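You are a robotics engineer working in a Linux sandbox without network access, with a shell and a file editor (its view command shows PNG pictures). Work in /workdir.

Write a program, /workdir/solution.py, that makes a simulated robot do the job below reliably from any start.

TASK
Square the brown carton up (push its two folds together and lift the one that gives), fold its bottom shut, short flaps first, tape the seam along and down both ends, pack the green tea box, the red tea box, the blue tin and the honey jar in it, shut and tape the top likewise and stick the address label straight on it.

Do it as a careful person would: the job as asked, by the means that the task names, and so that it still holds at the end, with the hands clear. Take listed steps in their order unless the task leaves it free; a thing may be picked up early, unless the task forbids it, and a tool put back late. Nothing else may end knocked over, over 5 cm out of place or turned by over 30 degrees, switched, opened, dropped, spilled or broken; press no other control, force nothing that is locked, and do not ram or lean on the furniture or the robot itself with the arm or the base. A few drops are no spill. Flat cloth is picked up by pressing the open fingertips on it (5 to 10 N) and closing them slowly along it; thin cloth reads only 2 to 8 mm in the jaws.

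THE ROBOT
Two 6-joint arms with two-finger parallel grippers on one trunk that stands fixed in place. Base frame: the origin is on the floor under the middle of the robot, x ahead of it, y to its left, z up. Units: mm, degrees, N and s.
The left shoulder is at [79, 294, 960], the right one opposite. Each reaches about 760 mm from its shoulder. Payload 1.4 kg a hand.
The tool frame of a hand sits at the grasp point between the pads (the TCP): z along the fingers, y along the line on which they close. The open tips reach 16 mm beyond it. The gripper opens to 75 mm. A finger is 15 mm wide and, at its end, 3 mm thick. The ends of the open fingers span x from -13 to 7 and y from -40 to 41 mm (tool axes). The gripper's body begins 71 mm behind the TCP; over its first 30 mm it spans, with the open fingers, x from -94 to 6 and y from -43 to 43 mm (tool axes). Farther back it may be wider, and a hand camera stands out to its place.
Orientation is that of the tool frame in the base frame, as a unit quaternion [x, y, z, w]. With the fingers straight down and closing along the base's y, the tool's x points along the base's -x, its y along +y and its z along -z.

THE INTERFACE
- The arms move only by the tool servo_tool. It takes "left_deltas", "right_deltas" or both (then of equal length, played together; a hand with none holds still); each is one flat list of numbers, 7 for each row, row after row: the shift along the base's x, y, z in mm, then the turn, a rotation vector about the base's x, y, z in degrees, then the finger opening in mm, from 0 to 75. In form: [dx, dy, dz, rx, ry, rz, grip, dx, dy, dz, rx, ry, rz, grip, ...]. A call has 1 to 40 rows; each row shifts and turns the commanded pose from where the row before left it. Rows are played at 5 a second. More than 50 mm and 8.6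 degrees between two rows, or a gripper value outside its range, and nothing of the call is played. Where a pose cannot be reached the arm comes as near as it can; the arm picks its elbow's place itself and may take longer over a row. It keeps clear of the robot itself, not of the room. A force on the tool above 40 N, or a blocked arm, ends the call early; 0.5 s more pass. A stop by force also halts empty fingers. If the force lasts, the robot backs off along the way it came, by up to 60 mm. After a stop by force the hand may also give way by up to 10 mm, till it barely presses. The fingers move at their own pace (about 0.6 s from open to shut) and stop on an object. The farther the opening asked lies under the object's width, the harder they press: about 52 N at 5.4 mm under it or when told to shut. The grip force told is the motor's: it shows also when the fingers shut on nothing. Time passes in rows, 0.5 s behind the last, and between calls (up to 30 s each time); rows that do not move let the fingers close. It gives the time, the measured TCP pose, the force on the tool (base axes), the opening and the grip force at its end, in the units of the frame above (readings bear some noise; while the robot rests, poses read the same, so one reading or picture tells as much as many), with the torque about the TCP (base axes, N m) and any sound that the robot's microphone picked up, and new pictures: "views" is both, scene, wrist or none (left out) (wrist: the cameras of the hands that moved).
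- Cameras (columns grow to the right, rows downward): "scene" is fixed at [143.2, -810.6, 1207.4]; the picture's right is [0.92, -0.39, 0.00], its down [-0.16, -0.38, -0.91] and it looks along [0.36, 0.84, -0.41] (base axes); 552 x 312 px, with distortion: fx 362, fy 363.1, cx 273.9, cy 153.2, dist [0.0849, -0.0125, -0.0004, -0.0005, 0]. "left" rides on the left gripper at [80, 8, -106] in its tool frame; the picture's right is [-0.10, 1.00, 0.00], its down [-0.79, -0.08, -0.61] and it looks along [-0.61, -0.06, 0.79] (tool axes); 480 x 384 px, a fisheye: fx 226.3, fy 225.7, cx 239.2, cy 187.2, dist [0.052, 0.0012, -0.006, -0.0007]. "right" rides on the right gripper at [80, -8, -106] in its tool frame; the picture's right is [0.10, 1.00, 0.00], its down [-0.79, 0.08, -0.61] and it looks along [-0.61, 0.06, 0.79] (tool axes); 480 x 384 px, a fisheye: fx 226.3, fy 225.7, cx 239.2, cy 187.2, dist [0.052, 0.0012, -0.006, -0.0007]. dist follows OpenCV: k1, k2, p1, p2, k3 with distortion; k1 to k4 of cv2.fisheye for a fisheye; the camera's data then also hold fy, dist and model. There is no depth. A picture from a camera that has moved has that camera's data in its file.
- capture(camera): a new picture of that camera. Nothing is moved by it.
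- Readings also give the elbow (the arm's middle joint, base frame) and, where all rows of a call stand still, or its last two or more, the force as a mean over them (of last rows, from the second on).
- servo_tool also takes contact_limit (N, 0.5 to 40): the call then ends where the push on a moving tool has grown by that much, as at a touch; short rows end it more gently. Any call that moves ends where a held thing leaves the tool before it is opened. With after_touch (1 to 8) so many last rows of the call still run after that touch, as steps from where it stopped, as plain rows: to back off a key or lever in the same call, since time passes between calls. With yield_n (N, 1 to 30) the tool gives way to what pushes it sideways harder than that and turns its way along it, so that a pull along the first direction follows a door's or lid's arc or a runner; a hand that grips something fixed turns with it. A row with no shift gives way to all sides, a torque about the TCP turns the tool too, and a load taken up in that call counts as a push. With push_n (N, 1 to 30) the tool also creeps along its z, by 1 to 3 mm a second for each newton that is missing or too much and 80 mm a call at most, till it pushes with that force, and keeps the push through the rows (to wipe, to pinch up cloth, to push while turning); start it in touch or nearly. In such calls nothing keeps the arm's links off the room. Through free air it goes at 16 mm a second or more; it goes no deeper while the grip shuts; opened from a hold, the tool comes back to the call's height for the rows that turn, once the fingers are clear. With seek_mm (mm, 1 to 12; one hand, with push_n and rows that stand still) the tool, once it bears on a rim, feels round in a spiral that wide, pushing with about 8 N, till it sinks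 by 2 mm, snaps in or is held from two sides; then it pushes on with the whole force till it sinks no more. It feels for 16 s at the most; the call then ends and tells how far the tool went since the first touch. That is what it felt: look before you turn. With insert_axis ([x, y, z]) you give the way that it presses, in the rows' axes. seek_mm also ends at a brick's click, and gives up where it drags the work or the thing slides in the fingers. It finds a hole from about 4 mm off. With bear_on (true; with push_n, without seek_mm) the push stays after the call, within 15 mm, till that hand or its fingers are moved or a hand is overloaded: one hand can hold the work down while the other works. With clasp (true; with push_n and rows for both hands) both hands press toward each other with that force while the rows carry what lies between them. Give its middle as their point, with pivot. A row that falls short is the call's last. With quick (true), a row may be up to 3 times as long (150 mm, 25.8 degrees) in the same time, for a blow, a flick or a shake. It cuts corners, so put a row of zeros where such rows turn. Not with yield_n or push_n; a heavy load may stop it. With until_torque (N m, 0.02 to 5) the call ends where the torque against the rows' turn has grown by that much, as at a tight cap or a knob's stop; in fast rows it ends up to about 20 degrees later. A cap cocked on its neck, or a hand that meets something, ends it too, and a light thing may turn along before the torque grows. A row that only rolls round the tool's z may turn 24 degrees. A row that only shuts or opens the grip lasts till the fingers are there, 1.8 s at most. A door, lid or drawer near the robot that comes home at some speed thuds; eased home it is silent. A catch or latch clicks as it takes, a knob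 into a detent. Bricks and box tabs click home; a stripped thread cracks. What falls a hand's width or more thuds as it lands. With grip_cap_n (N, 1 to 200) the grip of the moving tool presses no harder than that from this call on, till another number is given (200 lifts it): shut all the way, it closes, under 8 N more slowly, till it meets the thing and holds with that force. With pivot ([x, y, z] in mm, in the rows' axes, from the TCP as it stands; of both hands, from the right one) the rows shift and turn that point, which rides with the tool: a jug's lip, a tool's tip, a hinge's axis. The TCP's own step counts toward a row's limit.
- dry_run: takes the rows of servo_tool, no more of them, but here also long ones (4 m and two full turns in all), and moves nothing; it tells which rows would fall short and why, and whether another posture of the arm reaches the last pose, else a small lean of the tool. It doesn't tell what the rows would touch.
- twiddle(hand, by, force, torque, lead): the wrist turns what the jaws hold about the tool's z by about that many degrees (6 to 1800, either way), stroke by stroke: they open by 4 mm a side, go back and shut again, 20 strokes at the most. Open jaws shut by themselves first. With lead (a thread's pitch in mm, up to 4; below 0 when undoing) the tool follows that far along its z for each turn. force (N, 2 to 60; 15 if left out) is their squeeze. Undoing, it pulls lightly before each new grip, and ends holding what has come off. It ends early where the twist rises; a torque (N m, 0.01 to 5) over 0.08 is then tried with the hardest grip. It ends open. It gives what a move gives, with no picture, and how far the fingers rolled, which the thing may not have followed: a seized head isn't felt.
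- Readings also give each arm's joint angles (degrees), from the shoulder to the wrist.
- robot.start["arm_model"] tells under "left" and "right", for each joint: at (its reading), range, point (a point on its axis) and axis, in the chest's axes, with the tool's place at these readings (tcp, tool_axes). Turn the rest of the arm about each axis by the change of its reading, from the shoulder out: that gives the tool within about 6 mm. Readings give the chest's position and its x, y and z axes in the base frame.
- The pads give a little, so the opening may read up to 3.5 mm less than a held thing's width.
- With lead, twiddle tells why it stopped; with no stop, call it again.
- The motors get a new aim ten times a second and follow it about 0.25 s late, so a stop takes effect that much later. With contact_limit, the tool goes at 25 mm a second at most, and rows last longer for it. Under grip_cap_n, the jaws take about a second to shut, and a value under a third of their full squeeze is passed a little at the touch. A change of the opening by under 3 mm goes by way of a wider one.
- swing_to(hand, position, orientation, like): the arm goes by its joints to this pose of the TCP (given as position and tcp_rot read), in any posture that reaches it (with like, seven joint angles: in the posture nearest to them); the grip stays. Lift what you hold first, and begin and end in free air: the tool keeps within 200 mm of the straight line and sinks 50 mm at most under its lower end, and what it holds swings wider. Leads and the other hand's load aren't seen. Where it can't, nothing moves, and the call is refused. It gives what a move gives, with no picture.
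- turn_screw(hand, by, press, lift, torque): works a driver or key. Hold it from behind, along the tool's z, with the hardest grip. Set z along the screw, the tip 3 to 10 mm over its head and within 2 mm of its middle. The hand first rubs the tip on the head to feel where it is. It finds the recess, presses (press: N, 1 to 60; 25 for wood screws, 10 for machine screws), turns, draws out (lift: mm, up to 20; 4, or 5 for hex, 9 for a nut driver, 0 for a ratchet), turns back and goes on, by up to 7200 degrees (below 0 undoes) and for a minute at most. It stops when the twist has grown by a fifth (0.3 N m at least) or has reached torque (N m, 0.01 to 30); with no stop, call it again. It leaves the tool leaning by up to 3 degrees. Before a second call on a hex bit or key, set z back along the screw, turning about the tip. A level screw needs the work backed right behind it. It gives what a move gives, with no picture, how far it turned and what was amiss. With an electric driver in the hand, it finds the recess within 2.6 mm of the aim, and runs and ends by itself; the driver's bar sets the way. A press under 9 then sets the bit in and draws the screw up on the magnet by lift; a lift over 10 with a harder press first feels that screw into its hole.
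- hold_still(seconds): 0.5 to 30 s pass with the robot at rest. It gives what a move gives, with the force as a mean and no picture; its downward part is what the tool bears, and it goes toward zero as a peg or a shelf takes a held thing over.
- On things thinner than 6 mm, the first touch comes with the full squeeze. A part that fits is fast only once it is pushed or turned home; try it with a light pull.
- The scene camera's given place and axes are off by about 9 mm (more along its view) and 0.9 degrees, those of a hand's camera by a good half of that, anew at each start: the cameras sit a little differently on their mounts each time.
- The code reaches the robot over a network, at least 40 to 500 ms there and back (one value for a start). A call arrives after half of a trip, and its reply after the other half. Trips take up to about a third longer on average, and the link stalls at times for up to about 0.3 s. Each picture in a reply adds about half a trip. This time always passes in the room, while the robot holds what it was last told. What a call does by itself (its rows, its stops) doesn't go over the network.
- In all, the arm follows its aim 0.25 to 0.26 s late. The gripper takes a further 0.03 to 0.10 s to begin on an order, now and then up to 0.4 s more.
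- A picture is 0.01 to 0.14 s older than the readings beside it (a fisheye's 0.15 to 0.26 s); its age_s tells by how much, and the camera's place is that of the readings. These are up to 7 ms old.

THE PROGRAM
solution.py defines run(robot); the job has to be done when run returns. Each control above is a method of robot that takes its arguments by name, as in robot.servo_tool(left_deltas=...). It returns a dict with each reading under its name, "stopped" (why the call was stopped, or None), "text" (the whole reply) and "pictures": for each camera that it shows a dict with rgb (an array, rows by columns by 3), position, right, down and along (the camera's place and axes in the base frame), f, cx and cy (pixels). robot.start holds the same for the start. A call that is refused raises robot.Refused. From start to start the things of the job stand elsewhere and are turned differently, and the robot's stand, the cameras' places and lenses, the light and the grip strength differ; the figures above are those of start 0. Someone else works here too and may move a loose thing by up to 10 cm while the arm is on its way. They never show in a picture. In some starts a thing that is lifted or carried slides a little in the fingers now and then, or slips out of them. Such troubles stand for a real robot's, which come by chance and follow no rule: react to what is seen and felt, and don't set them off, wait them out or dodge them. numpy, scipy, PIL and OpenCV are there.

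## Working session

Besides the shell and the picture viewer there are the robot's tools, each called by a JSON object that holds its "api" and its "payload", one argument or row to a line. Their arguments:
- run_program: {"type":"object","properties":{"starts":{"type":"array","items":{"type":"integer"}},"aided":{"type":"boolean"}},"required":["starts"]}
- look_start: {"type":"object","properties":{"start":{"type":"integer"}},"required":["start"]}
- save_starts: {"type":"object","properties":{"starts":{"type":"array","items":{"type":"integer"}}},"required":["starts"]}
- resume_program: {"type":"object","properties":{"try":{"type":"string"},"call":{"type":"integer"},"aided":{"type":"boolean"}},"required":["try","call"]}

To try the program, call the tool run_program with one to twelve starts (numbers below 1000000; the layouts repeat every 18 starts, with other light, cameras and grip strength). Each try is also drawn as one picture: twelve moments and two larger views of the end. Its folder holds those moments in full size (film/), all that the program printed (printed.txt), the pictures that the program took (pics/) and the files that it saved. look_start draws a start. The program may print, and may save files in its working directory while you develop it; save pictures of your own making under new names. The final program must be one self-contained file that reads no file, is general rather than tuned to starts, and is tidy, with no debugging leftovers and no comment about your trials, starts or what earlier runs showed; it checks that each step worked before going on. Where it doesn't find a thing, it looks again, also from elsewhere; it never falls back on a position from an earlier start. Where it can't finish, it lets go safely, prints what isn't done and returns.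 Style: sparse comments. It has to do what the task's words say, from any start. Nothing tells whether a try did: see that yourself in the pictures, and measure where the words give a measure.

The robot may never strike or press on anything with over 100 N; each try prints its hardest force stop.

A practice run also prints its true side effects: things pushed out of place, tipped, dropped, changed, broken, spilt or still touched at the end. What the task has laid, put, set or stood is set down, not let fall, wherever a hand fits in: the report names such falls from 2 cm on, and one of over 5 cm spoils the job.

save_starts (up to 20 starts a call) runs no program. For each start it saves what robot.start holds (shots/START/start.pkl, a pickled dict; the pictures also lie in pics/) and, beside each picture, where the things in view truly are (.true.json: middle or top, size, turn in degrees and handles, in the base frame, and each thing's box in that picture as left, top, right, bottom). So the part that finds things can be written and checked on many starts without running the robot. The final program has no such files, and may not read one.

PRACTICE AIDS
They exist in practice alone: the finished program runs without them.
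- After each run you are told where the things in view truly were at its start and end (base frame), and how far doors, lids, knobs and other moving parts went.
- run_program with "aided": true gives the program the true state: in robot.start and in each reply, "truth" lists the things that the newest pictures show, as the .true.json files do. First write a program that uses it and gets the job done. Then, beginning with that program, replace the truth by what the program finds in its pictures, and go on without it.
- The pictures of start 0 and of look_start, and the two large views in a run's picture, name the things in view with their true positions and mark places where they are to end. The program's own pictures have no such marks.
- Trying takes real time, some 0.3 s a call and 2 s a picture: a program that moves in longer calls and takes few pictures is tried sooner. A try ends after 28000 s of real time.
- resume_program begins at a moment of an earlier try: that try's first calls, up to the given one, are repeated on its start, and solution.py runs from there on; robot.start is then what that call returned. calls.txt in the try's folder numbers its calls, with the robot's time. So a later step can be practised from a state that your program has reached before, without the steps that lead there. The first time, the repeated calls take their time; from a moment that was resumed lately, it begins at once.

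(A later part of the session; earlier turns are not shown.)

```bash
cd /workdir && cat src/rig.py src/job.py src/main.py
```

```text
class Failed(Exception):
    """A step did not work and may be tried again."""


class Unfinished(Exception):
    """A step cannot be made good."""


FRICTION = np.array([0.13, 0.35, 0.25, 0.2, 0.2, 0.25])
ATTITUDES = np.array([turn(Z, az) @ turn(Y, 180.0 - lean) @ turn(Z, roll)
                      for lean in range(0, 91, 10)
                      for az in np.linspace(0, 360, max(1, int(34 * sd(lean))), endpoint=False)
                      for roll in range(0, 360, 20)])
POINTING = pose(R=ATTITUDES) @ pose(-TIP)


def other(hand):
    return HANDS[hand == 'left']


def short(value, wanted):
    return np.maximum(0.0, 1.0 - value / wanted)


def strain(margin):
    return 3.0 * short(margin, 9.0) ** 2 + 0.2 * short(margin, 30.0) + 3.0 * np.clip(-margin, 0.0, 3.0)


def squeeze(room):
    return 3.0 * short(room, 1.0) ** 2 + 0.2 * short(room, 2.0)


class Stance:
    """How a hand is held in a work frame. Called, it gives the joint angles that put a force on the frame's origin."""

    def __init__(self, rig, hand, grip, cost, G, spin=np.zeros(3)):
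        self.rig, self.hand, self.grip, self.cost, self.G, self.spin = rig, hand, grip, cost, G, spin
        self.arm, self.point = rig.arm[hand], inv(G)[:3, 3]

    def __call__(self, frame, force=(0, 0, 0), share=0.0, back=0.0):
        G = pose(R=from_rotvec((np.clip(share, 0, 1) - 0.5) * self.spin)) @ self.G @ pose(-back * Z)
        return self.rig.reach(self.hand, frame @ G, force, self.point)

    def shapes(self, marks):
        return [(self.arm.balls(self.arm.solve(T @ pose(R=from_rotvec(t * self.spin)) @ self.G)[0], self.grip), self.arm.radii)
                for t, (T, _, _) in zip(np.linspace(-0.5, 0.5, len(marks)), marks)]

    def lag(self, frame):
        """How far the hand stays behind the frame, with what the gears give unread."""
        q, aim = self.rig.q[self.hand], self.rig.aim[self.hand]
        return frame[:3, 3] - at(self.arm.tool(q + 0.1 * (q - aim)), self.point)

    def lack(self, frame, *ways):
        """The further force each way which would make up for the lag in these ways."""
        give = np.radians(self.arm.give(self.rig.q[self.hand], ways, self.point))
        return np.linalg.solve(1100.0 * give * STIFFNESS @ give.T + np.eye(len(ways)), ways @ self.lag(frame)).squeeze()

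    def approach(self, far, near=None):
        self.rig.travel(self.hand, far, self.grip)
        self.rig.settle(**{self.hand: far if near is None else near})


class Rig:
    """Moves both arms along joint paths."""

    def __init__(self, robot):
        self.robot = robot
        self.arm = {h: Arm(h) for h in HANDS}
        self.take(robot.start)
        self.sent = dict(self.q)
        self.aim = dict(self.q)
        self.bias = {h: np.zeros(6) for h in HANDS}
        self.drag = {h: np.zeros(6) for h in HANDS}
        self.grip = {h: 75.0 for h in HANDS}
        self.dice = np.random.default_rng(0)

    def take(self, reply):
        self.now = reply
        self.q = {h: np.delete(reply[h + '_joint angles'], 2) for h in HANDS}

    def boxes(self, *without):
        return [STAND, MAST, TOP]

    def tool(self, h):
        return self.arm[h].tool(self.q[h])

    def shape(self, h, q=None):
        return self.arm[h].balls(self.q[h] if q is None else q, self.grip[h]), self.arm[h].radii

    def reach(self, h, T, force=(0, 0, 0), point=(0, 0, 0)):
        arm = self.arm[h]
        q, margin = arm.solve(T)
        if margin < -1.5:
            raise Failed(f'the {h} arm cannot reach {T[:3, 3].round()}')
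        give = arm.give(q, force, point)
        return q + give / max(1.0, arm.stretch(q, give + arm.give(q, arm.weight * Z, arm.centre))) - arm.sag(q)

    def move(self, step=20.0, grip=None, rest=0, **options):
        """Takes each named hand through its joint angles or poses; with both, they pass their points together."""
        paths = {h: options.pop(h) for h in HANDS if h in options}
        paths = {h: [self.aim[h]] + [p if np.ndim(p) == 1 else self.reach(h, p)
                                     for p in (path if isinstance(path, list) else [path])] for h, path in paths.items()}
        for h in paths:
            self.grip[h] = float(self.grip[h] if grip is None else grip.get(h, self.grip[h]) if isinstance(grip, dict) else grip)
        rows = []
        for k in range(1, max(map(len, paths.values()))):
            legs = {h: (p[min(k - 1, len(p) - 1)], p[min(k, len(p) - 1)]) for h, p in paths.items()}
            count = 1
            for h, (a, b) in legs.items():
                T = chain(h, np.linspace(a, b, 9))[0]
                way = np.linalg.norm(np.diff(T[:, :3, 3], axis=0), axis=1).max() / step
                spin = np.linalg.norm(rotvec(T[1:, :3, :3] @ np.swapaxes(T[:-1, :3, :3], 1, 2)), axis=1).max() / 6.5
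                count = max(count, int(np.ceil(8 * max(way, spin))), int(np.ceil(np.abs(b - a).max() / 8)))
            rows += [{h: a + (b - a) * (i + 1) / count for h, (a, b) in legs.items()} for i in range(count)]
        rows += rows[-1:] * rest
        views = options.pop('views', 'none')
        for k in range(0, len(rows), 40):
            self.play(rows[k:k + 40], dict(options, views=views if k + 40 >= len(rows) else 'none'))

    def play(self, rows, options):
        for h in rows[0]:
            arm, deltas = self.arm[h], []
            for row in rows:
                self.drag[h] = np.clip(self.drag[h] + 3.0 * (row[h] - self.aim[h]), -FRICTION, FRICTION)
                q = row[h] + self.bias[h] + self.drag[h] + arm.give(row[h], arm.weight * Z, arm.centre)
                q = np.clip(q, LOW, HIGH)
                A, B = chain(h, self.sent[h])[0], chain(h, q)[0]
                deltas += [*(B[:3, 3] - A[:3, 3]), *rotvec(B[:3, :3] @ A[:3, :3].T), self.grip[h]]
                self.aim[h], self.sent[h] = row[h], q
            options[h + '_deltas'] = [float(d) for d in deltas]
        self.take(self.robot.servo_tool(**options))
        if self.now['stopped'] or 'out of reach' in self.now['text']:
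            for h in HANDS:
                self.relax(h)
            raise Failed('a move was cut short')

    def relax(self, h):
        """Aims the arm at where it is."""
        self.aim[h] = self.sent[h] = self.q[h]
        T = chain(h, self.q[h])[0]
        with suppress(self.robot.Refused):
            self.take(self.robot.swing_to(hand=h, position=T[:3, 3].tolist(), orientation=Rot.from_matrix(T[:3, :3]).as_quat().tolist()))

    def wait(self, seconds):
        self.take(self.robot.hold_still(seconds=seconds))

    def jaws(self, h, grip, **options):
        self.move(grip=grip, rest=2, **{h: self.aim[h]}, **options)
        return self.now[h + '_opening']

    def pinches(self, h):
        return 1.0 < self.now[h + '_opening'] < 16.0

    def holds(self, h):
        return self.now[h + '_opening'] > 16.0

    def withdraw(self, *hands, back=30.0):
        """Takes the force off the hands and draws them back along their fingers."""
        self.move(12.0, **{h: [self.q[h], self.tool(h) @ pose(-back * Z)] for h in hands})

    def settle(self, rounds=2, **goals):
        """Trims the aim in free air until the hands are where they should be."""
        goals = {h: g if np.ndim(g) == 1 else self.reach(h, g) for h, g in goals.items()}
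        if any(np.abs(q - self.aim[h]).max() > 1e-6 for h, q in goals.items()):
            self.move(step=12.0, **goals)
        for _ in range(rounds):
            off = {h: q for h, q in goals.items()
                   if np.linalg.norm((self.arm[h].tool(q) - self.tool(h))[:3, 3]) > 1.2}
            for h, q in off.items():
                self.bias[h] = np.clip(self.bias[h] + q - self.q[h], -2.5, 2.5)
                self.aim[h] = self.q[h]
            if off:
                self.move(**off)

    def route(self, h, goal, grip):
        arm, start, rest, boxes = self.arm[h], self.aim[h], self.shape(other(h)), self.boxes()
        room = lambda q: np.minimum(arm.clearance(q, grip, boxes, other=rest, wanted=16.0), arm.outreach(q) / 30.0 - 2.0)
        ends = room(np.array([start, goal]))
        weights = np.array([1.0, 1.0, 0.8, 0.5, 0.4, 0.2])

        def fault(nodes, spacing):
            along = np.concatenate([[0], np.cumsum(np.linalg.norm(np.diff(nodes, axis=0) * weights, axis=1) + 1e-6)])
            s = np.linspace(0, along[-1], int(along[-1] / spacing) + 3)
            q = np.column_stack([np.interp(s, along, column) for column in nodes.T])
            wanted = np.minimum(1.5, np.minimum(ends[0] + 0.08 * s, ends[1] + 0.08 * (along[-1] - s)) - 0.15)
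            return max(0.0, ((wanted - room(q)) / np.maximum(wanted, 0.5)).max()), along[-1]

        best = np.linspace(start, goal, 4)
        bad, length = fault(best, 1.2)
        for k in range(900 * (bad > 0)):
            nodes = best.copy() if k % 4 else np.linspace(start, goal, 4)
            noise = self.dice.normal(size=(2, 6)) * self.dice.integers(0, 2, (2, 1)) + self.dice.normal(size=6) * (k % 3 == 0)
            nodes[1:3] = np.clip(nodes[1:3] + noise * self.dice.choice([2.0, 5.0, 12.0]) / np.sqrt(weights), LOW + 3, HIGH - 3)
            rough = fault(nodes, 8.0)
            if 200 * rough[0] + rough[1] < 200 * bad + length:
                fine = fault(nodes, 1.2)
                if 200 * fine[0] + fine[1] < 200 * bad + length:
                    best, (bad, length) = nodes, fine
            if bad == 0 and k > 60:
                break
        if bad > 0.8:
            raise Failed(f'the {h} arm finds no free way')
        return list(best[1:])

    def travel(self, h, goal, grip=None, **options):
        goal = goal if np.ndim(goal) == 1 else self.reach(h, goal)
        grip = self.grip[h] if grip is None else grip
        if grip < self.grip[h] - 8.0:
            self.move(grip=grip, **{h: self.aim[h]})
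        self.move(**{h: self.route(h, goal, grip)}, **{'step': 32.0, **options}, grip=grip)

    def stance(self, h, marks, grip, choices=POINTING, liking=lambda R: 0.0, rivals=None, swing=False, without=('carton',)):
        """The best of the choices (tool poses in a work frame) for passing marks of (frame, force, touched boxes).

        With swing, the tool may be turned about the frame's origin, and go on turning on the way.
        """
        arm, boxes = self.arm[h], self.boxes(*without)

        def costs(G, spin, keep):
            cost = liking(G[:, :3, :3]) + (np.linalg.norm(spin, axis=1) / 120.0) ** 2
            solved, margins, point = [], [], inv(G)[:, :3, 3]
            for t, (T, force, _) in zip(np.linspace(-0.5, 0.5, len(marks)), marks):
                q, margin = arm.solve(T @ pose(R=from_rotvec(t * spin)) @ G)
                aimed = q + arm.give(q, force, point) if np.any(force) and len(G) < 1000 else q
                margins.append(np.minimum(margin, np.minimum(aimed - LOW, HIGH - aimed).min(-1) + 2))
                solved.append((q, aimed))
            cost += strain(np.min(margins, 0)) + 20.0 * np.any(np.abs(np.diff([q for q, _ in solved], axis=0)) > 130, axis=(0, 2))
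            cost += 20.0 * np.maximum(0.0, np.max([arm.stretch(q, aimed - q) for q, aimed in solved], 0) - 0.9) ** 2
            order = np.argsort(cost)[:keep]
            room = np.full(len(order), 9.0)
            for k in np.roll(np.arange(len(marks)), 1):
                (q, aimed), rival = solved[k], rivals and rivals[min(k, len(rivals) - 1)]
                room = np.minimum(room, arm.clearance(q[order], grip, boxes, marks[k][2], rival))
                room = np.minimum(room, arm.leeway(aimed[order], grip))
                if aimed is not q and rival:
                    room = np.minimum(room, arm.clearance(aimed[order], grip, [], other=rival) + 1.0)
                total = cost[order] + squeeze(room)
                alive = np.argsort(total)[:max(40, len(order) // 3)]
                order, room, total = order[alive], room[alive], total[alive]
            return total[:8], G[order[:8]], spin[order[:8]]

        cost, G, spin = costs(choices, np.zeros((len(choices), 3)), 1200)
        for spread in (8.0, 6.0, 5.0, 4.0, 2.0) * swing:
            noise = self.dice.normal(size=(2, 15 * len(G), 3)) * spread
            noise[:, :len(G)] = 0
            cost, G, spin = costs(pose(R=from_rotvec(noise[0])) @ np.tile(G, (15, 1, 1)), np.tile(spin, (15, 1)) + 2 * noise[1], 120)
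        return Stance(self, h, grip, cost[0], G[0], spin[0])

    def vantage(self, h, target, distance=280.0, towards=Z):
        """Joint angles from which the hand's camera has the target in the clear part of its picture."""
        arm = self.arm[h]
        sights = pose(target, ATTITUDES[ATTITUDES[:, 2, 2] < -0.4])
        spans = np.array([0.7, 0.85, 1.0, 1.2])
        eyes = np.concatenate([sights @ pose(-distance * span * Z) for span in spans])
        q, margin = arm.solve(eyes @ spun(X, -21.0) @ inv(LENS[h]))
        cost = (4.0 * (1.0 + eyes[:, :3, 2] @ unit(towards)) + np.repeat(np.abs(spans - 1.0), len(sights))
                + 5.0 * short(margin, 6.0) + np.abs(q - self.aim[h]).max(1) / 250.0)
        order = np.argsort(cost)[:1500]
        room = arm.clearance(q[order], self.grip[h], self.boxes(), other=self.shape(other(h)), wanted=18.0)
        return q[order[np.argmin(cost[order] + 12.0 * short(room, 2.0))]]


class Job(Packer):
    """Takes the steps in order and tries again what goes wrong."""

    @property
    def troubles(self):
        return Failed, self.robot.Refused

    def upend(self):
        if self.carton.roll:
            self.roll()

    def turn_over(self):
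        if not self.carton.closed:
            if not self.carton.roll:
                self.roll()
            self.things['carton'] = self.carton.reversed()
        self.upend()
        self.align(True)

    def steps(self):
        return ([('find the things', self.survey), ('square the carton', self.square), ('stand it on end', self.upend),
                 ('shut the bottom', self.shut), ('tape the bottom', self.seal), ('turn the carton over', self.turn_over)]
                + [(f'pack the {name}', lambda name=name: self.stow(name)) for name in GOODS]
                + [('shut the top', self.shut), ('tape the top', self.seal), ('stick the label on', self.label),
                   ('put the tape gun back', self.tidy)])

    def let_go(self):
        """Frees both hands, puts down what they hold and takes the arms clear."""
        if self.load:
            self.put_back()
        for h in HANDS:
            with suppress(*self.troubles):
                self.move(12.0, **{h: self.q[h]})
            if self.pinches(h):
                self.jaws(h, 24.0)
            with suppress(*self.troubles):
                self.withdraw(h, back=35.0)
        with suppress(*self.troubles):
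            self.park('left')
        if self.rest is not None and 'tape gun' not in self.things:
            self.leave_gun()
        self.park('right', 'left')

    def attempt(self, step):
        for tries_left in (2, 1, 0):
            try:
                if tries_left < 2 and self.edge is not None:
                    self.reinspect()
                return step()
            except self.troubles:
                self.trouble(sys.exc_info()[1])
                for _ in range(3):
                    with suppress(*self.troubles):
                        self.let_go()
                        break
                if not tries_left:
                    raise


def run(robot):
    job = Job(robot)
    steps = job.steps()
    for k, (_, step) in enumerate(steps):
        try:
            job.attempt(step)
        except (Unfinished, *job.troubles) as trouble:
            with suppress(*job.troubles):
                job.tidy()
                steps.pop()
            print(f'Stopped: {trouble}. Not done:', ', '.join(name for name, _ in steps[k:]))
            return
    print('The carton is packed, taped and labelled.')
```

```bash
cd /workdir && cat src/carton.py
```

```text
def tips(attitudes, point=TIP):
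    return pose(R=np.array(attitudes)) @ pose(-np.asarray(point, float))


def best(plans, enough=-np.inf):
    """What goes with the least cost, or with the first that is low enough."""
    least = np.inf, None
    for plan in plans:
        least = min(least, plan, key=lambda p: p[0])
        if least[0] < enough:
            break
    return least[1]


def lifted(T, height):
    return pose(height * Z) @ T


PINS = tips([turn(Y, -lean) @ turn(X, tilt) @ axes(-Z, -X) for tilt in (27, 31, 35) for lean in range(10, 51, 8)])
HOOKS = tips([axes([-sd(28), lean, -cd(28)], -Y) for lean in (0, -0.15, 0.15, -0.3, 0.3)], TIP - 39 * Y)
FORKS = {h: tips([turn(X, roll) @ axes(s * X, Y) @ turn(Y, lean) for roll in range(0, 360, 15) for lean in range(-50, 41, 5)])
         for h, s in SIDE.items()}
PINCHES = {s: pose(R=np.array([turn(Y, s * lean) @ axes(-Z, c * X) for lean in range(0, 115, 5) for c in (1, -1)])) for s in (1, -1)}
BITES = np.array([pose(x * X, turn(Y, lean) @ axes(-Z, c * X)) @ pose(-6 * Z)
                  for x in range(-80, 81, 20) for lean in range(-100, 101, 5) for c in (1, -1)])
STRIP = np.array([-20.0, -125.0, 4.0])
PINNING = np.array([0.0, 2.0, -7.5])
SKEWS = (2.1, 12, 25, 40, 55, 72, 90)
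FOOT = grid((-75, 75), (-42, 42), [0])
BENCH = np.array([412.0, -170.0, -54.0])


def ground(carton):
    """Frame on the table under the middle of the lying carton's front wall."""
    return pose([*at(carton.T, carton.wall(FRONT)[:3, 3])[:2], TABLE], turn(Z, carton.state[3]))


def on_fold(skew):
    """Where the hooked fingertip is as the right fold rises, and its force, in the ground frame."""
    risen = min(1.0, skew / 30.0)
    out, up = np.array([cd(skew), 0, sd(skew)]), np.array([-sd(skew), 0, cd(skew)])
    return pose([110, -102, 5 * risen - 2] + (150 - 10 * risen) * out - 4 * risen * up), 2.5 * risen * up - 5 * (1 - risen) * X


def on_flap(carton, k, angle, off=0.0, aside=0.0):
    """A frame with the carton's axes on the outside of a short flap, and the way into the flap."""
    H = carton.T @ carton.hinge(k, angle)
    return pose(at(H, [0, 4.5 + off, 59]) + aside * carton.T[:3, 1], carton.T[:3, :3]), -H[:3, 1]


class Folder(Finder):
    """Squares, moves and folds the carton."""

    bound, jammed = (), False

    def inspect(self, *guesses, flaps=3.0):
        spread = [12.0, 12.0, 2.0, 5.0, 4.0] + [flaps] * 4 + [2.0] * 4
        self.review([*(guesses or [self.carton]), *self.bound], HANDS, spread, 0.55, 380.0)
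        self.bound = ()
        return self.carton

    def spot(self, wish, shapes, foot, probes=(), sway=(120.0, 120.0, 25.0)):
        """An x, y and heading near those wished that leaves the shapes clear, the foot on the table and the
        probes of (hand, tool poses to choose from, opening, force) within reach; all are given for x, y and heading 0."""
        P = np.vstack([at(T, prism.rim[::2]) for shape in shapes for T, prism in shape.parts()])
        boxes, best = self.boxes(shapes[0].name, 'table'), wish
        for scale in (1.2, 0.3, 0.08):
            tried = best + grid(*[np.linspace(-scale, scale, n) for n in (9, 9, 7)]) * sway
            M = pose(tried * [1, 1, 0], turn(Z, tried[:, 2]))
            put = lambda points: points @ np.swapaxes(M[:, :3, :3], 1, 2) + M[:, None, :3, 3]
            cost = (((tried - wish) / sway) ** 2).sum(1) + squeeze((put(foot)[..., 0].min(1) - self.edge - 8.0) / 12.0)
            cost += sum(squeeze(gaps(put(P), [b]).min(1) / 15.0) for b in boxes)
            for h, T, grip, force in probes:
                arm = self.arm[h]
                q, margin = arm.solve(M[:, None] @ T)
                aimed = q + arm.give(q, M[:, None, :3, :3] @ force, TIP)
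                room = np.minimum(arm.clearance(q, grip, boxes), arm.leeway(aimed, grip))
                cost += (strain(margin) + squeeze(room)).min(1)
            best = tried[cost.argmin()]
        return best

    def clasp(self, stages, frame, force, choices, grips, liking):
        """Plans pressing the carton between both hands through the stages; gives the cost and the deed."""
        stances = {}
        for h in HANDS:
            marks = [(frame(h, c, 0.0), SIDE[h] * force * c.T[:3, 0], c.boxes() + [TOP]) for c in stages]
            for k in (0, -1):
                marks[k] = frame(h, stages[k], 18.0), 0 * Z, marks[k][2]
            stances[h] = self.stance(h, marks, grips[h], choices[h], lambda R: liking(h, R), swing=not grips[h],
                                     without=('carton', 'table'))

        def aims(h, k, off=0.0, push=0.0):
            return stances[h](frame(h, stages[k], off), SIDE[h] * push * stages[k].T[:3, 0], k / last)

        def deed():
            for h in HANDS:
                stances[h].approach(aims(h, 0, 20.0), aims(h, 0, 9.0))
            self.move(6.0, **{h: [aims(h, 0), aims(h, 0, push=force)] for h in HANDS})
            self.bound = [stages[-1]]
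            self.move(10.0, **{h: [aims(h, k, push=force) for k in range(1, len(stages))] for h in HANDS})
            self.move(6.0, **{h: [aims(h, last, off) for off in (0.0, 9.0, 22.0)] for h in HANDS})
            self.things['carton'], self.bound = stages[-1], [stages[0]]
            self.inspect()

        last = len(stages) - 1
        return sum(s.cost for s in stances.values()) + self.brushing(stages), deed

    def stages(self, place, lift):
        stages = [self.carton.placed(*p) for p in np.linspace(self.carton.place, place, 5)[[0, *range(5), 4]]]
        for stage in stages[1:-1]:
            stage.state[2] += lift
        return stages

    def slides(self, place):
        """Ways of sliding the flat carton by its two folds."""
        for v in (-100, -50, 0, 50):
            def frame(h, carton, off, v=v):
                return ground(carton) @ pose([75 - SIDE[h] * (189 + min(off, 9.0)), v, 2 * max(off, 9.0) - 19])
            yield self.clasp(self.stages(place, 8.0), frame, 3.0, dict.fromkeys(HANDS, POINTING), dict.fromkeys(HANDS, 0),
                             lambda h, R: 3 * (1 + R[:, 2, 2]) + 0.5 * np.abs(R[:, 0, 0]) + abs(v) / 500)

    def rolls(self, place):
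        """Ways of rolling the carton by its end walls; one hand's spread fingers turn it."""
        for driver in HANDS:
            def frame(h, carton, off, driver=driver):
                T = carton.T @ pose([-SIDE[h] * (116.5 + off), 0, 12 if carton.closed else -12])
                return T if h == driver else pose(T[:3, 3], turn(Z, carton.state[3]))
            yield self.clasp(self.stages(place, 18.0), frame, 4.5, {h: FORKS[h] if h == driver else POINTING for h in HANDS},
                             {h: 70 * (h == driver) for h in HANDS}, lambda h, R: 1 - SIDE[h] * R[:, 0, 2])

    def lead(self, stages, dwell=0, **flaps):
        """Plans leading the carton through the stages by a flap in each named hand; gives the cost and the deed."""
        def frame(h, carton, off=0.0):
            return carton.T @ carton.hinge(flaps[h]) @ pose(65 * Z, turn(X, min(0.0, 75.0 - carton.roll))) @ pose(off * Z)

        stances, rivals, ends = {}, [self.shape('right', PARK)], (stages[0], stages[-1])
        for h, k in flaps.items():
            marks = [(frame(h, c, 32.0 * (c in ends)), 0 * Z, c.boxes()) for c in stages]
            choices = BITES[np.abs(BITES[:, 0, 3]) < (WIDTH, LENGTH)[k % 2] / 2 - 20]
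            stances[h] = self.stance(h, marks, 32, choices, lambda R: 0.4 * (1 + R[:, 2, 2]), rivals=rivals)
            rivals = stances[h].shapes(marks)

        def deed():
            self.park(*set(HANDS) - set(flaps))
            for h, stance in stances.items():
                stance.approach(stance(frame(h, stages[0], 36.0)))
            self.move(8.0, **{h: stance(frame(h, stages[0])) for h, stance in stances.items()})
            self.move(4.0, 0.0, 3, **{h: stance(blend(*[frame(h, c) for c in stages[:2]], 0.4)) for h, stance in stances.items()})
            self.bound = [stages[-1]]
            for legs, rest in ((stages[1:2], 0), (stages[2:5], dwell), (stages[5:], 0)):
                if not all(map(self.pinches, flaps)):
                    raise Failed('a flap is not in the hand')
                self.move(9.0, rest=rest, **{h: [stance(frame(h, c)) for c in legs] for h, stance in stances.items()})
            self.show('lead %.1f' % self.now['left_opening'], [])
            self.move(grip=26.0, rest=2, **{h: self.aim[h] for h in flaps})
            self.move(10.0, **{h: stance(frame(h, stages[-1], 40.0)) for h, stance in stances.items()})
            self.things['carton'], self.bound = stages[-1], [stages[0]]
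            self.reinspect()

        return sum(s.cost for s in stances.values()) + self.brushing(stages), deed

    def brushing(self, stages):
        """The cost of the carton's coming near other things on its way."""
        P = np.vstack([at(T, prism.rim) for stage in stages[2:-2] for T, prism in stage.parts()])
        return squeeze(gaps(P, self.boxes('carton', 'table')).min() / 10.0)

    def make_room(self):
        """Slides the flat carton to where it can be opened."""
        flat = self.carton.placed(0, 0, 0, 90.0)
        F = ground(flat)
        probes = [('left', F @ pose(STRIP) @ PINS[:6], 0, PINNING), ('right', F @ pose(14 * X) @ on_fold(0)[0] @ HOOKS[:3], 75, 0 * Z)]
        goal = self.spot(self.carton.place[:3], [flat, flat.sheared(60), flat.sheared(133)], at(F, [STRIP]), probes)
        for _ in range(3):
            if np.abs((goal - self.carton.place[:3]) * [1.3, 0.8, 2.5]).max() > 10.0:
                best(self.slides([*goal, 90.0]))()

    def pin(self, stance, strip):
        """Sets the left fingertip on the strip by which the lower layer's flap outreaches the upper one's."""
        self.show('att %s' % (100 * stance.G[:3, 2]).round(), [])
        def aims(y, z, force=0.0):
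            return stance(strip @ pose([0, y, z], turn(X, 0.7 * min(y, 0.0))), force * strip[:3, :3] @ PINNING)

        felt = lambda: -stance.lag(strip) @ strip[:3, 1:3]
        top = 0.0 if self.carton.state[SKEW] > 25.0 else BOARD + (STRIP[0] + LENGTH / 2) * sd(self.carton.state[SKEW])
        stance.approach(aims(-10, top + 25), aims(-10, top + 12))
        self.move(6.0, left=[aims(10, top + 12), aims(10, top), aims(10, top, 0.5)])
        self.move(6.0, left=aims(10, felt()[1], 1))
        edge, level, height = 0.0, felt()[1] - min(top, 6.8), 2.0
        self.move(8.0, left=[self.q['left'], aims(10, top + 12)])
        for _ in range(4):
            self.move(8.0, left=[self.q['left'], aims(edge - 10, level + height + 8)])
            self.settle(left=aims(edge - 9, level + height))
            self.move(3.0, left=[aims(edge + 2, level + height), aims(edge + 5, level - 3)])
            self.move(6.0, left=aims(edge, level, 1))
            y, z = felt() - [0, level]
            self.show('pin %.1f %.1f %.1f' % (level, y, z), [])
            if -1.7 < z < 3.2:
                break
            edge, height = (y + 2, height + 1.5) if z < 0.0 else (y - 2, height - 2.0)
        return lambda: self.move(8.0, left=[aims(0, level), aims(-9, level + 6), aims(-10, level + 25)])

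    def erect(self):
        """Holds the lower layer at its left, pushes the right fold toward it, lifts that and leans the walls over."""
        carton = self.carton
        F, first = ground(carton), carton.state[SKEW] * (carton.state[SKEW] > 8.0)
        R, strip = F[:3, :3], F @ pose(STRIP)
        marks = [(F @ pose(8 * (a < 90) * X) @ on_fold(a)[0], -2 * R[:, 0], []) for a in (0, 30, 60, 90, 130)]
        hook = self.stance('right', marks, 75, HOOKS, lambda R: np.abs(R[:, 1, 2]), without=('carton', 'table'))
        pin = self.stance('left', [(strip @ pose(-12 * Y, turn(X, -8)), 0 * Z, [TOP]), (strip, R @ PINNING, [TOP])], 0, PINS,
                          lambda R: R[:, 0, 2] ** 2 - 2 * R[:, 1, 2], hook.shapes(marks)[-1:], without=('carton', 'table'))
        self.park('right')
        unpin = self.pin(pin, strip)
        outside, pinned = F @ pose(11 * X) @ on_fold(first)[0], pin.lag(strip)

        def fold(skew):
            return F @ pose((pinned - pin.lag(strip)) @ R[:, 0] * X) @ on_fold(skew)[0]

        arc = lambda skew, share=1.0: hook(fold(skew), share * R @ on_fold(skew)[1])
        hook.approach(hook(outside, back=35.0), hook(outside, back=8.0))
        self.move(5.0, right=[hook(outside), arc(first)])
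        reached = first
        for skew in [a for a in (0, 15, 30, 50, 70, 95, 115, 122, 127, 131) if a >= first]:
            self.move(8.0, right=[arc(a) for a in np.linspace(reached, skew, 2 + int(skew - reached) // 5)[1:]])
            reached, self.things['carton'] = skew, carton.sheared(max(skew, 2.1))
            self.show('arc %d %s %s' % (skew, hook.lag(fold(skew)) @ R, pin.lag(strip) @ R), [])
            if np.linalg.norm(hook.lag(fold(skew))) > (40.0 if 0 < skew < 120 else 16.0):
                break
        if reached > 120:
            self.wait(16.0)
            self.show('held', ['right'], K=F)
            self.move(6.0, right=[arc(a, max(0, a - 100) / 30) for a in range(120, 74, -9)])
        unpin()
        self.withdraw('right')
        self.things['carton'] = carton.sheared(90.0)
        self.inspect(*[carton.sheared(a) for a in sorted(SKEWS, key=lambda a: abs(a - 0.75 * reached))])

    def square(self):
        for _ in range(5):
            if self.carton.state[SKEW] < 8.0:
                self.make_room()
            self.erect()
            if self.carton.state[SKEW] > 78.0:
                return
        raise Failed('the carton does not stay square')

    def bench(self, carton, low=False):
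        """Where the carton is to stand: in line with the left arm, but turned from the stand for low work near it."""
        wish = goal = BENCH
        for _ in range(2):
            goal = self.spot(wish, [carton.placed(0, 0, 0, carton.roll)], FOOT, sway=(60.0, 90.0, 8.0))
            wish = [*BENCH[:2], heading(goal[:2] - [60, 300]) - low * np.clip(0.3 * (BENCH[0] + 5.0 - goal[0]), 0.0, 16.0)]
        return goal

    def roll(self):
        """Rolls the carton a quarter turn away about its length, as far toward its bench as is easy."""
        before, roll = self.carton.place[:3], self.carton.roll - 90.0
        shapes = [self.carton.placed(0, 0, 0, a) for a in (roll, roll + 45.0)]
        bench, plans = self.bench(shapes[0], self.carton.closed) + [0.0, 0.0, 0.3 * roll], []
        for share in (1.0, 0.5, 0.0):
            goal = [*self.spot(before + share * (bench - before), shapes[:1 + bool(roll)], FOOT), roll]
            ways = [self.lead(self.stages(goal, lift), left=BACK) for lift in (18.0, 40.0) if not roll]
            if self.carton.state[5:].max() > 80.0 and all(cost > 1.5 for cost, _ in ways + plans if not roll):
                ways += self.rolls(goal)
            plans += [(cost + 1.5 * (1 - share), deed) for cost, deed in ways]
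        best(plans)()
        if self.carton.roll != roll:
            raise Failed('the carton did not roll over')

    def align(self, low):
        """Brings the standing carton to its bench, with both hands if it has also gone out of square."""
        for _ in range(3):
            goal = self.bench(self.carton, low)
            stages = self.stages([*goal, 0.0], 8.0)
            if abs(self.carton.state[SKEW] - 90.5) > 4.0 and not self.carton.closed:
                for stage, skew in zip(stages[3:], (92.0, 100.0, 92.0, 91.0)):
                    stage.state[SKEW] = skew
                best(self.lead(stages, left=BACK, right=k) for k in (RIGHT, FRONT))()
            elif np.abs((goal - self.carton.place[:3]) * [1, 1, 3]).max() > 16.0:
                best((self.lead(stages, **{h: k}) for h in HANDS for k in (BACK, FRONT)), 1.5)()

    def splay(self):
        """Bends both long flaps outward, out of the way of the short ones."""
        stages = self.stages(self.carton.place, 0.0)
        for stage, angle in zip(stages[2:], (-8.0, -16.0, -22.0, -12.0, -7.0)):
            stage.state[[5 + BACK, 5 + FRONT]] = angle
        best((self.lead(stages, 18, left=a, right=b) for a, b in ((BACK, FRONT), (FRONT, BACK))), 1.5)()
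        self.jammed = False

    def fold_pair(self, last, seconds, **flaps):
        """Folds two facing flaps in at once and holds them; they spring back half way."""
        carton, stances, rivals = self.carton, {}, None
        angle = lambda h, t: carton.state[5 + flaps[h]] * (1 - t) + last * t
        for h in HANDS[::-1]:
            marks = [(T, 3.7 * way, carton.folded({flaps[g]: angle(g, t) for g in HANDS}).boxes())
                     for t in np.linspace(0, 1, 5) for T, way in [on_flap(carton, flaps[h], angle(h, t))]]
            stances[h] = self.stance(h, marks, 0, liking=lambda R: 1 + SIDE[h] * R[:, 0, 0], rivals=rivals, swing=True)
            rivals = stances[h].shapes(marks)

        def aims(h, t, force=0.0, off=0.0):
            T, way = on_flap(carton, flaps[h], angle(h, t), off)
            return stances[h](T, force * way, t)

        for h in HANDS:
            stances[h].approach(aims(h, 0, off=20.0), aims(h, 0, off=8.0))
        force = dict.fromkeys(HANDS, 2.2)
        for t in [*np.linspace(0.08, 1, 8), 1]:
            self.move(8.0, **{h: aims(h, t, force[h]) for h in HANDS})
            for h in HANDS:
                T, way = on_flap(carton, flaps[h], angle(h, t))
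                force[h] = np.clip(force[h] + stances[h].lack(T, way), 0, 7)
                if np.linalg.norm(stances[h].lag(T)) > 30.0:
                    self.jammed = LEFT in flaps.values()
                    raise Failed('a flap does not fold')
        self.show('ends %s' % np.array(list(force.values())))
        self.wait(seconds)
        ends = {h: np.interp(48.0, [angle(h, 0), last], [0, 1]) for h in HANDS}
        self.move(10.0, **{h: [aims(h, 1 - t * (1 - end), force[h] * max(0, 1 - 1.25 * t)) for t in np.linspace(0, 1, 6)]
                           + [aims(h, end, off=20.0)] for h, end in ends.items()})
        self.things['carton'] = carton.folded(dict.fromkeys(flaps.values(), 50.0))

    def brace(self):
        """Sets the left fingertip against the left wall; gives its aim for a force on the carton to be met."""
        T = self.carton.T @ pose([-116.5, 0, 10])
        stance = self.stance('left', [(T, 3 * T[:3, 0], self.carton.boxes())], 0, liking=lambda R: 2 - 2 * R[:, 0, 2])
        stance.approach(stance(T @ pose(-20 * X)), stance(T @ pose(-8 * X)))
        return lambda force: stance(T, 0.8 * max(0.0, -force @ T[:3, 0]) * T[:3, 0])

    def tuck(self, k, last, aside=0.0, swept=(), rival=None, brace=None):
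        """Presses a short flap far in with the right hand and stays there; gives the deed of letting go."""
        carton, first = self.carton, min(self.carton.state[5 + k] - 7.0, 75.0)

        def press(angle, force, off=0.0):
            T, way = on_flap(carton, k, angle, off, aside)
            return T, force * (2.0 * way - Z) / (2.0 - way[2])

        def go(*steps):
            self.move(8.0, right=[aims(*step) for step in steps], **({'left': [brace(press(*step)[1]) for step in steps]} if brace else {}))

        def let_go():
            go(*[(a, force * max(0, a + 40 - last) / 50, 3.0) for a in np.linspace(last, 85, 6)], (75, 0, 25.0))

        marks = [(*press(a, 3.5), [*carton.folded({k: a}).boxes(), *swept]) for a in np.linspace(first, last, 5)]
        marks[0] = (*press(first, 0.0, 15.0), marks[0][2])
        stance = self.stance('right', marks, 0, liking=lambda R: 1 + R[:, 2, 2], swing=True,
                             rivals=[self.shape('left')] * 4 + [rival or self.shape('left')])
        aims = lambda angle, *how: stance(*press(angle, *how), (angle - first) / (last - first))
        stance.approach(aims(first, 0, 15.0), aims(first, 0, 8.0))
        force = 2.5
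        go((first, 0), (first + 15, 1.5))
        for angle in [*np.arange(90, last, 12), last, last]:
            go((angle, force))
            force = np.clip(force + stance.lack(*on_flap(carton, k, angle, 0.0, aside)), 0, 7)
        self.show('deep %.1f' % force, ['right'])
        self.things['carton'] = carton.folded({k: 88.0})
        return let_go

    def twisting(self, k, rival):
        """How to pinch a long flap at its left end, the frames there and the angles through which it can be turned."""
        carton, end = self.carton, 1 if k == FRONT else -1
        frame = lambda angle: carton.T @ carton.hinge(k, angle) @ pose([102 * end, 0, 65])
        rest, plans = [b for i, b in enumerate(carton.boxes()) if i != k], []
        for last in (78, 70, 63):
            angles = np.linspace(carton.state[5 + k], last, 13)
            stance = self.stance('left', [(frame(a), -5 * Z, rest) for a in angles[::3]], 3, PINCHES[end], rivals=[rival])
            plans.append((stance.cost - last / 20, (stance, frame, angles)))
        return best(plans)

    def twist(self, k):
        """Creases a long flap, so that it stays half shut."""
        stance, frame, angles = self.twisting(k, self.shape('right'))
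        carton, last, stance.grip = self.carton, angles[-1], 36.0
        stance.approach(stance(frame(angles[0]), back=45.0))
        self.move(10.0, left=stance(frame(angles[0])))
        held = self.jaws('left', 0.0) > 1.0
        if held:
            self.move(8.0, left=[stance(frame(a), -5 * Z) for a in angles])
            self.wait(8.0)
            self.show('twist %.1f %s' % (self.now['left_opening'], stance.lag(frame(last))), [])
            held = np.linalg.norm(stance.lag(frame(last))) < 25.0
            self.move(8.0, left=[stance(frame(last * (0.6 + 0.08 * force)), -force * Z) for force in (4.5, 3, 1.5, 0)])
            self.things['carton'] = carton.folded({k: 0.58 * last})
        self.jaws('left', 24.0)
        self.withdraw('left', back=45.0)
        if not held:
            raise Failed('a long flap does not fold')

    def shut(self):
        flap = lambda k: self.carton.state[5 + k]
        if self.jammed or (min(flap(LEFT), flap(RIGHT)) < 30.0 and max(flap(FRONT), flap(BACK)) > 3.0):
            self.splay()
        self.align(self.carton.closed)
        if min(flap(LEFT), flap(RIGHT)) < 30.0:
            self.fold_pair(95.0, 0.5, left=LEFT, right=RIGHT)
        for _ in range(3):
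            if flap(LEFT) < 84.0:
                let_go = self.tuck(LEFT, 150.0, brace=self.brace())
                self.wait(9.0)
                let_go()
                self.withdraw('left')
                self.inspect(flaps=8.0)
        self.show('tucked %s' % self.carton.state[4:9], [])
        if flap(FRONT) < 28.0:
            self.park('left')
            stance, frame, angles = self.twisting(FRONT, None)
            rival = tuple(map(np.concatenate, zip(*[self.shape('left', stance(frame(a))) for a in angles[::6]])))
            let_go = self.tuck(RIGHT, 104.0, 22.0, [self.carton.folded({FRONT: a}).boxes()[FRONT] for a in (25, 50, 78)], rival)
            self.twist(FRONT)
            let_go()
        self.park('right')
        self.twist(BACK)
        self.inspect(flaps=8.0)
        if 25.0 < min(flap(FRONT), flap(BACK)) and flap(FRONT) + flap(BACK) < 77.0:
            self.fold_pair(86.0, 8.0, left=BACK, right=FRONT)
            self.inspect(flaps=8.0)
        if min(flap(FRONT), flap(BACK)) < 28.0 or min(flap(LEFT), flap(RIGHT)) < 72.0:
            raise Failed('the flaps do not stay folded')

    def reinspect(self):
        """Looks at the carton when its walls or flaps may have sprung back."""
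        carton = self.carton
        guesses = [carton] + [carton.sheared(a) for a in (SKEWS if carton.roll else (68, 80, 91)) if carton.state[5:].max() < 45.0]
        changes = [{FRONT: 48, BACK: 48}] + [{LEFT: a, RIGHT: a} for a in (20, 45)] + [{k: a} for k in range(4) for a in (0, 25, 45, 70)]
        return self.inspect(*guesses, *map(carton.folded, changes * (not carton.roll)), flaps=8.0)
```

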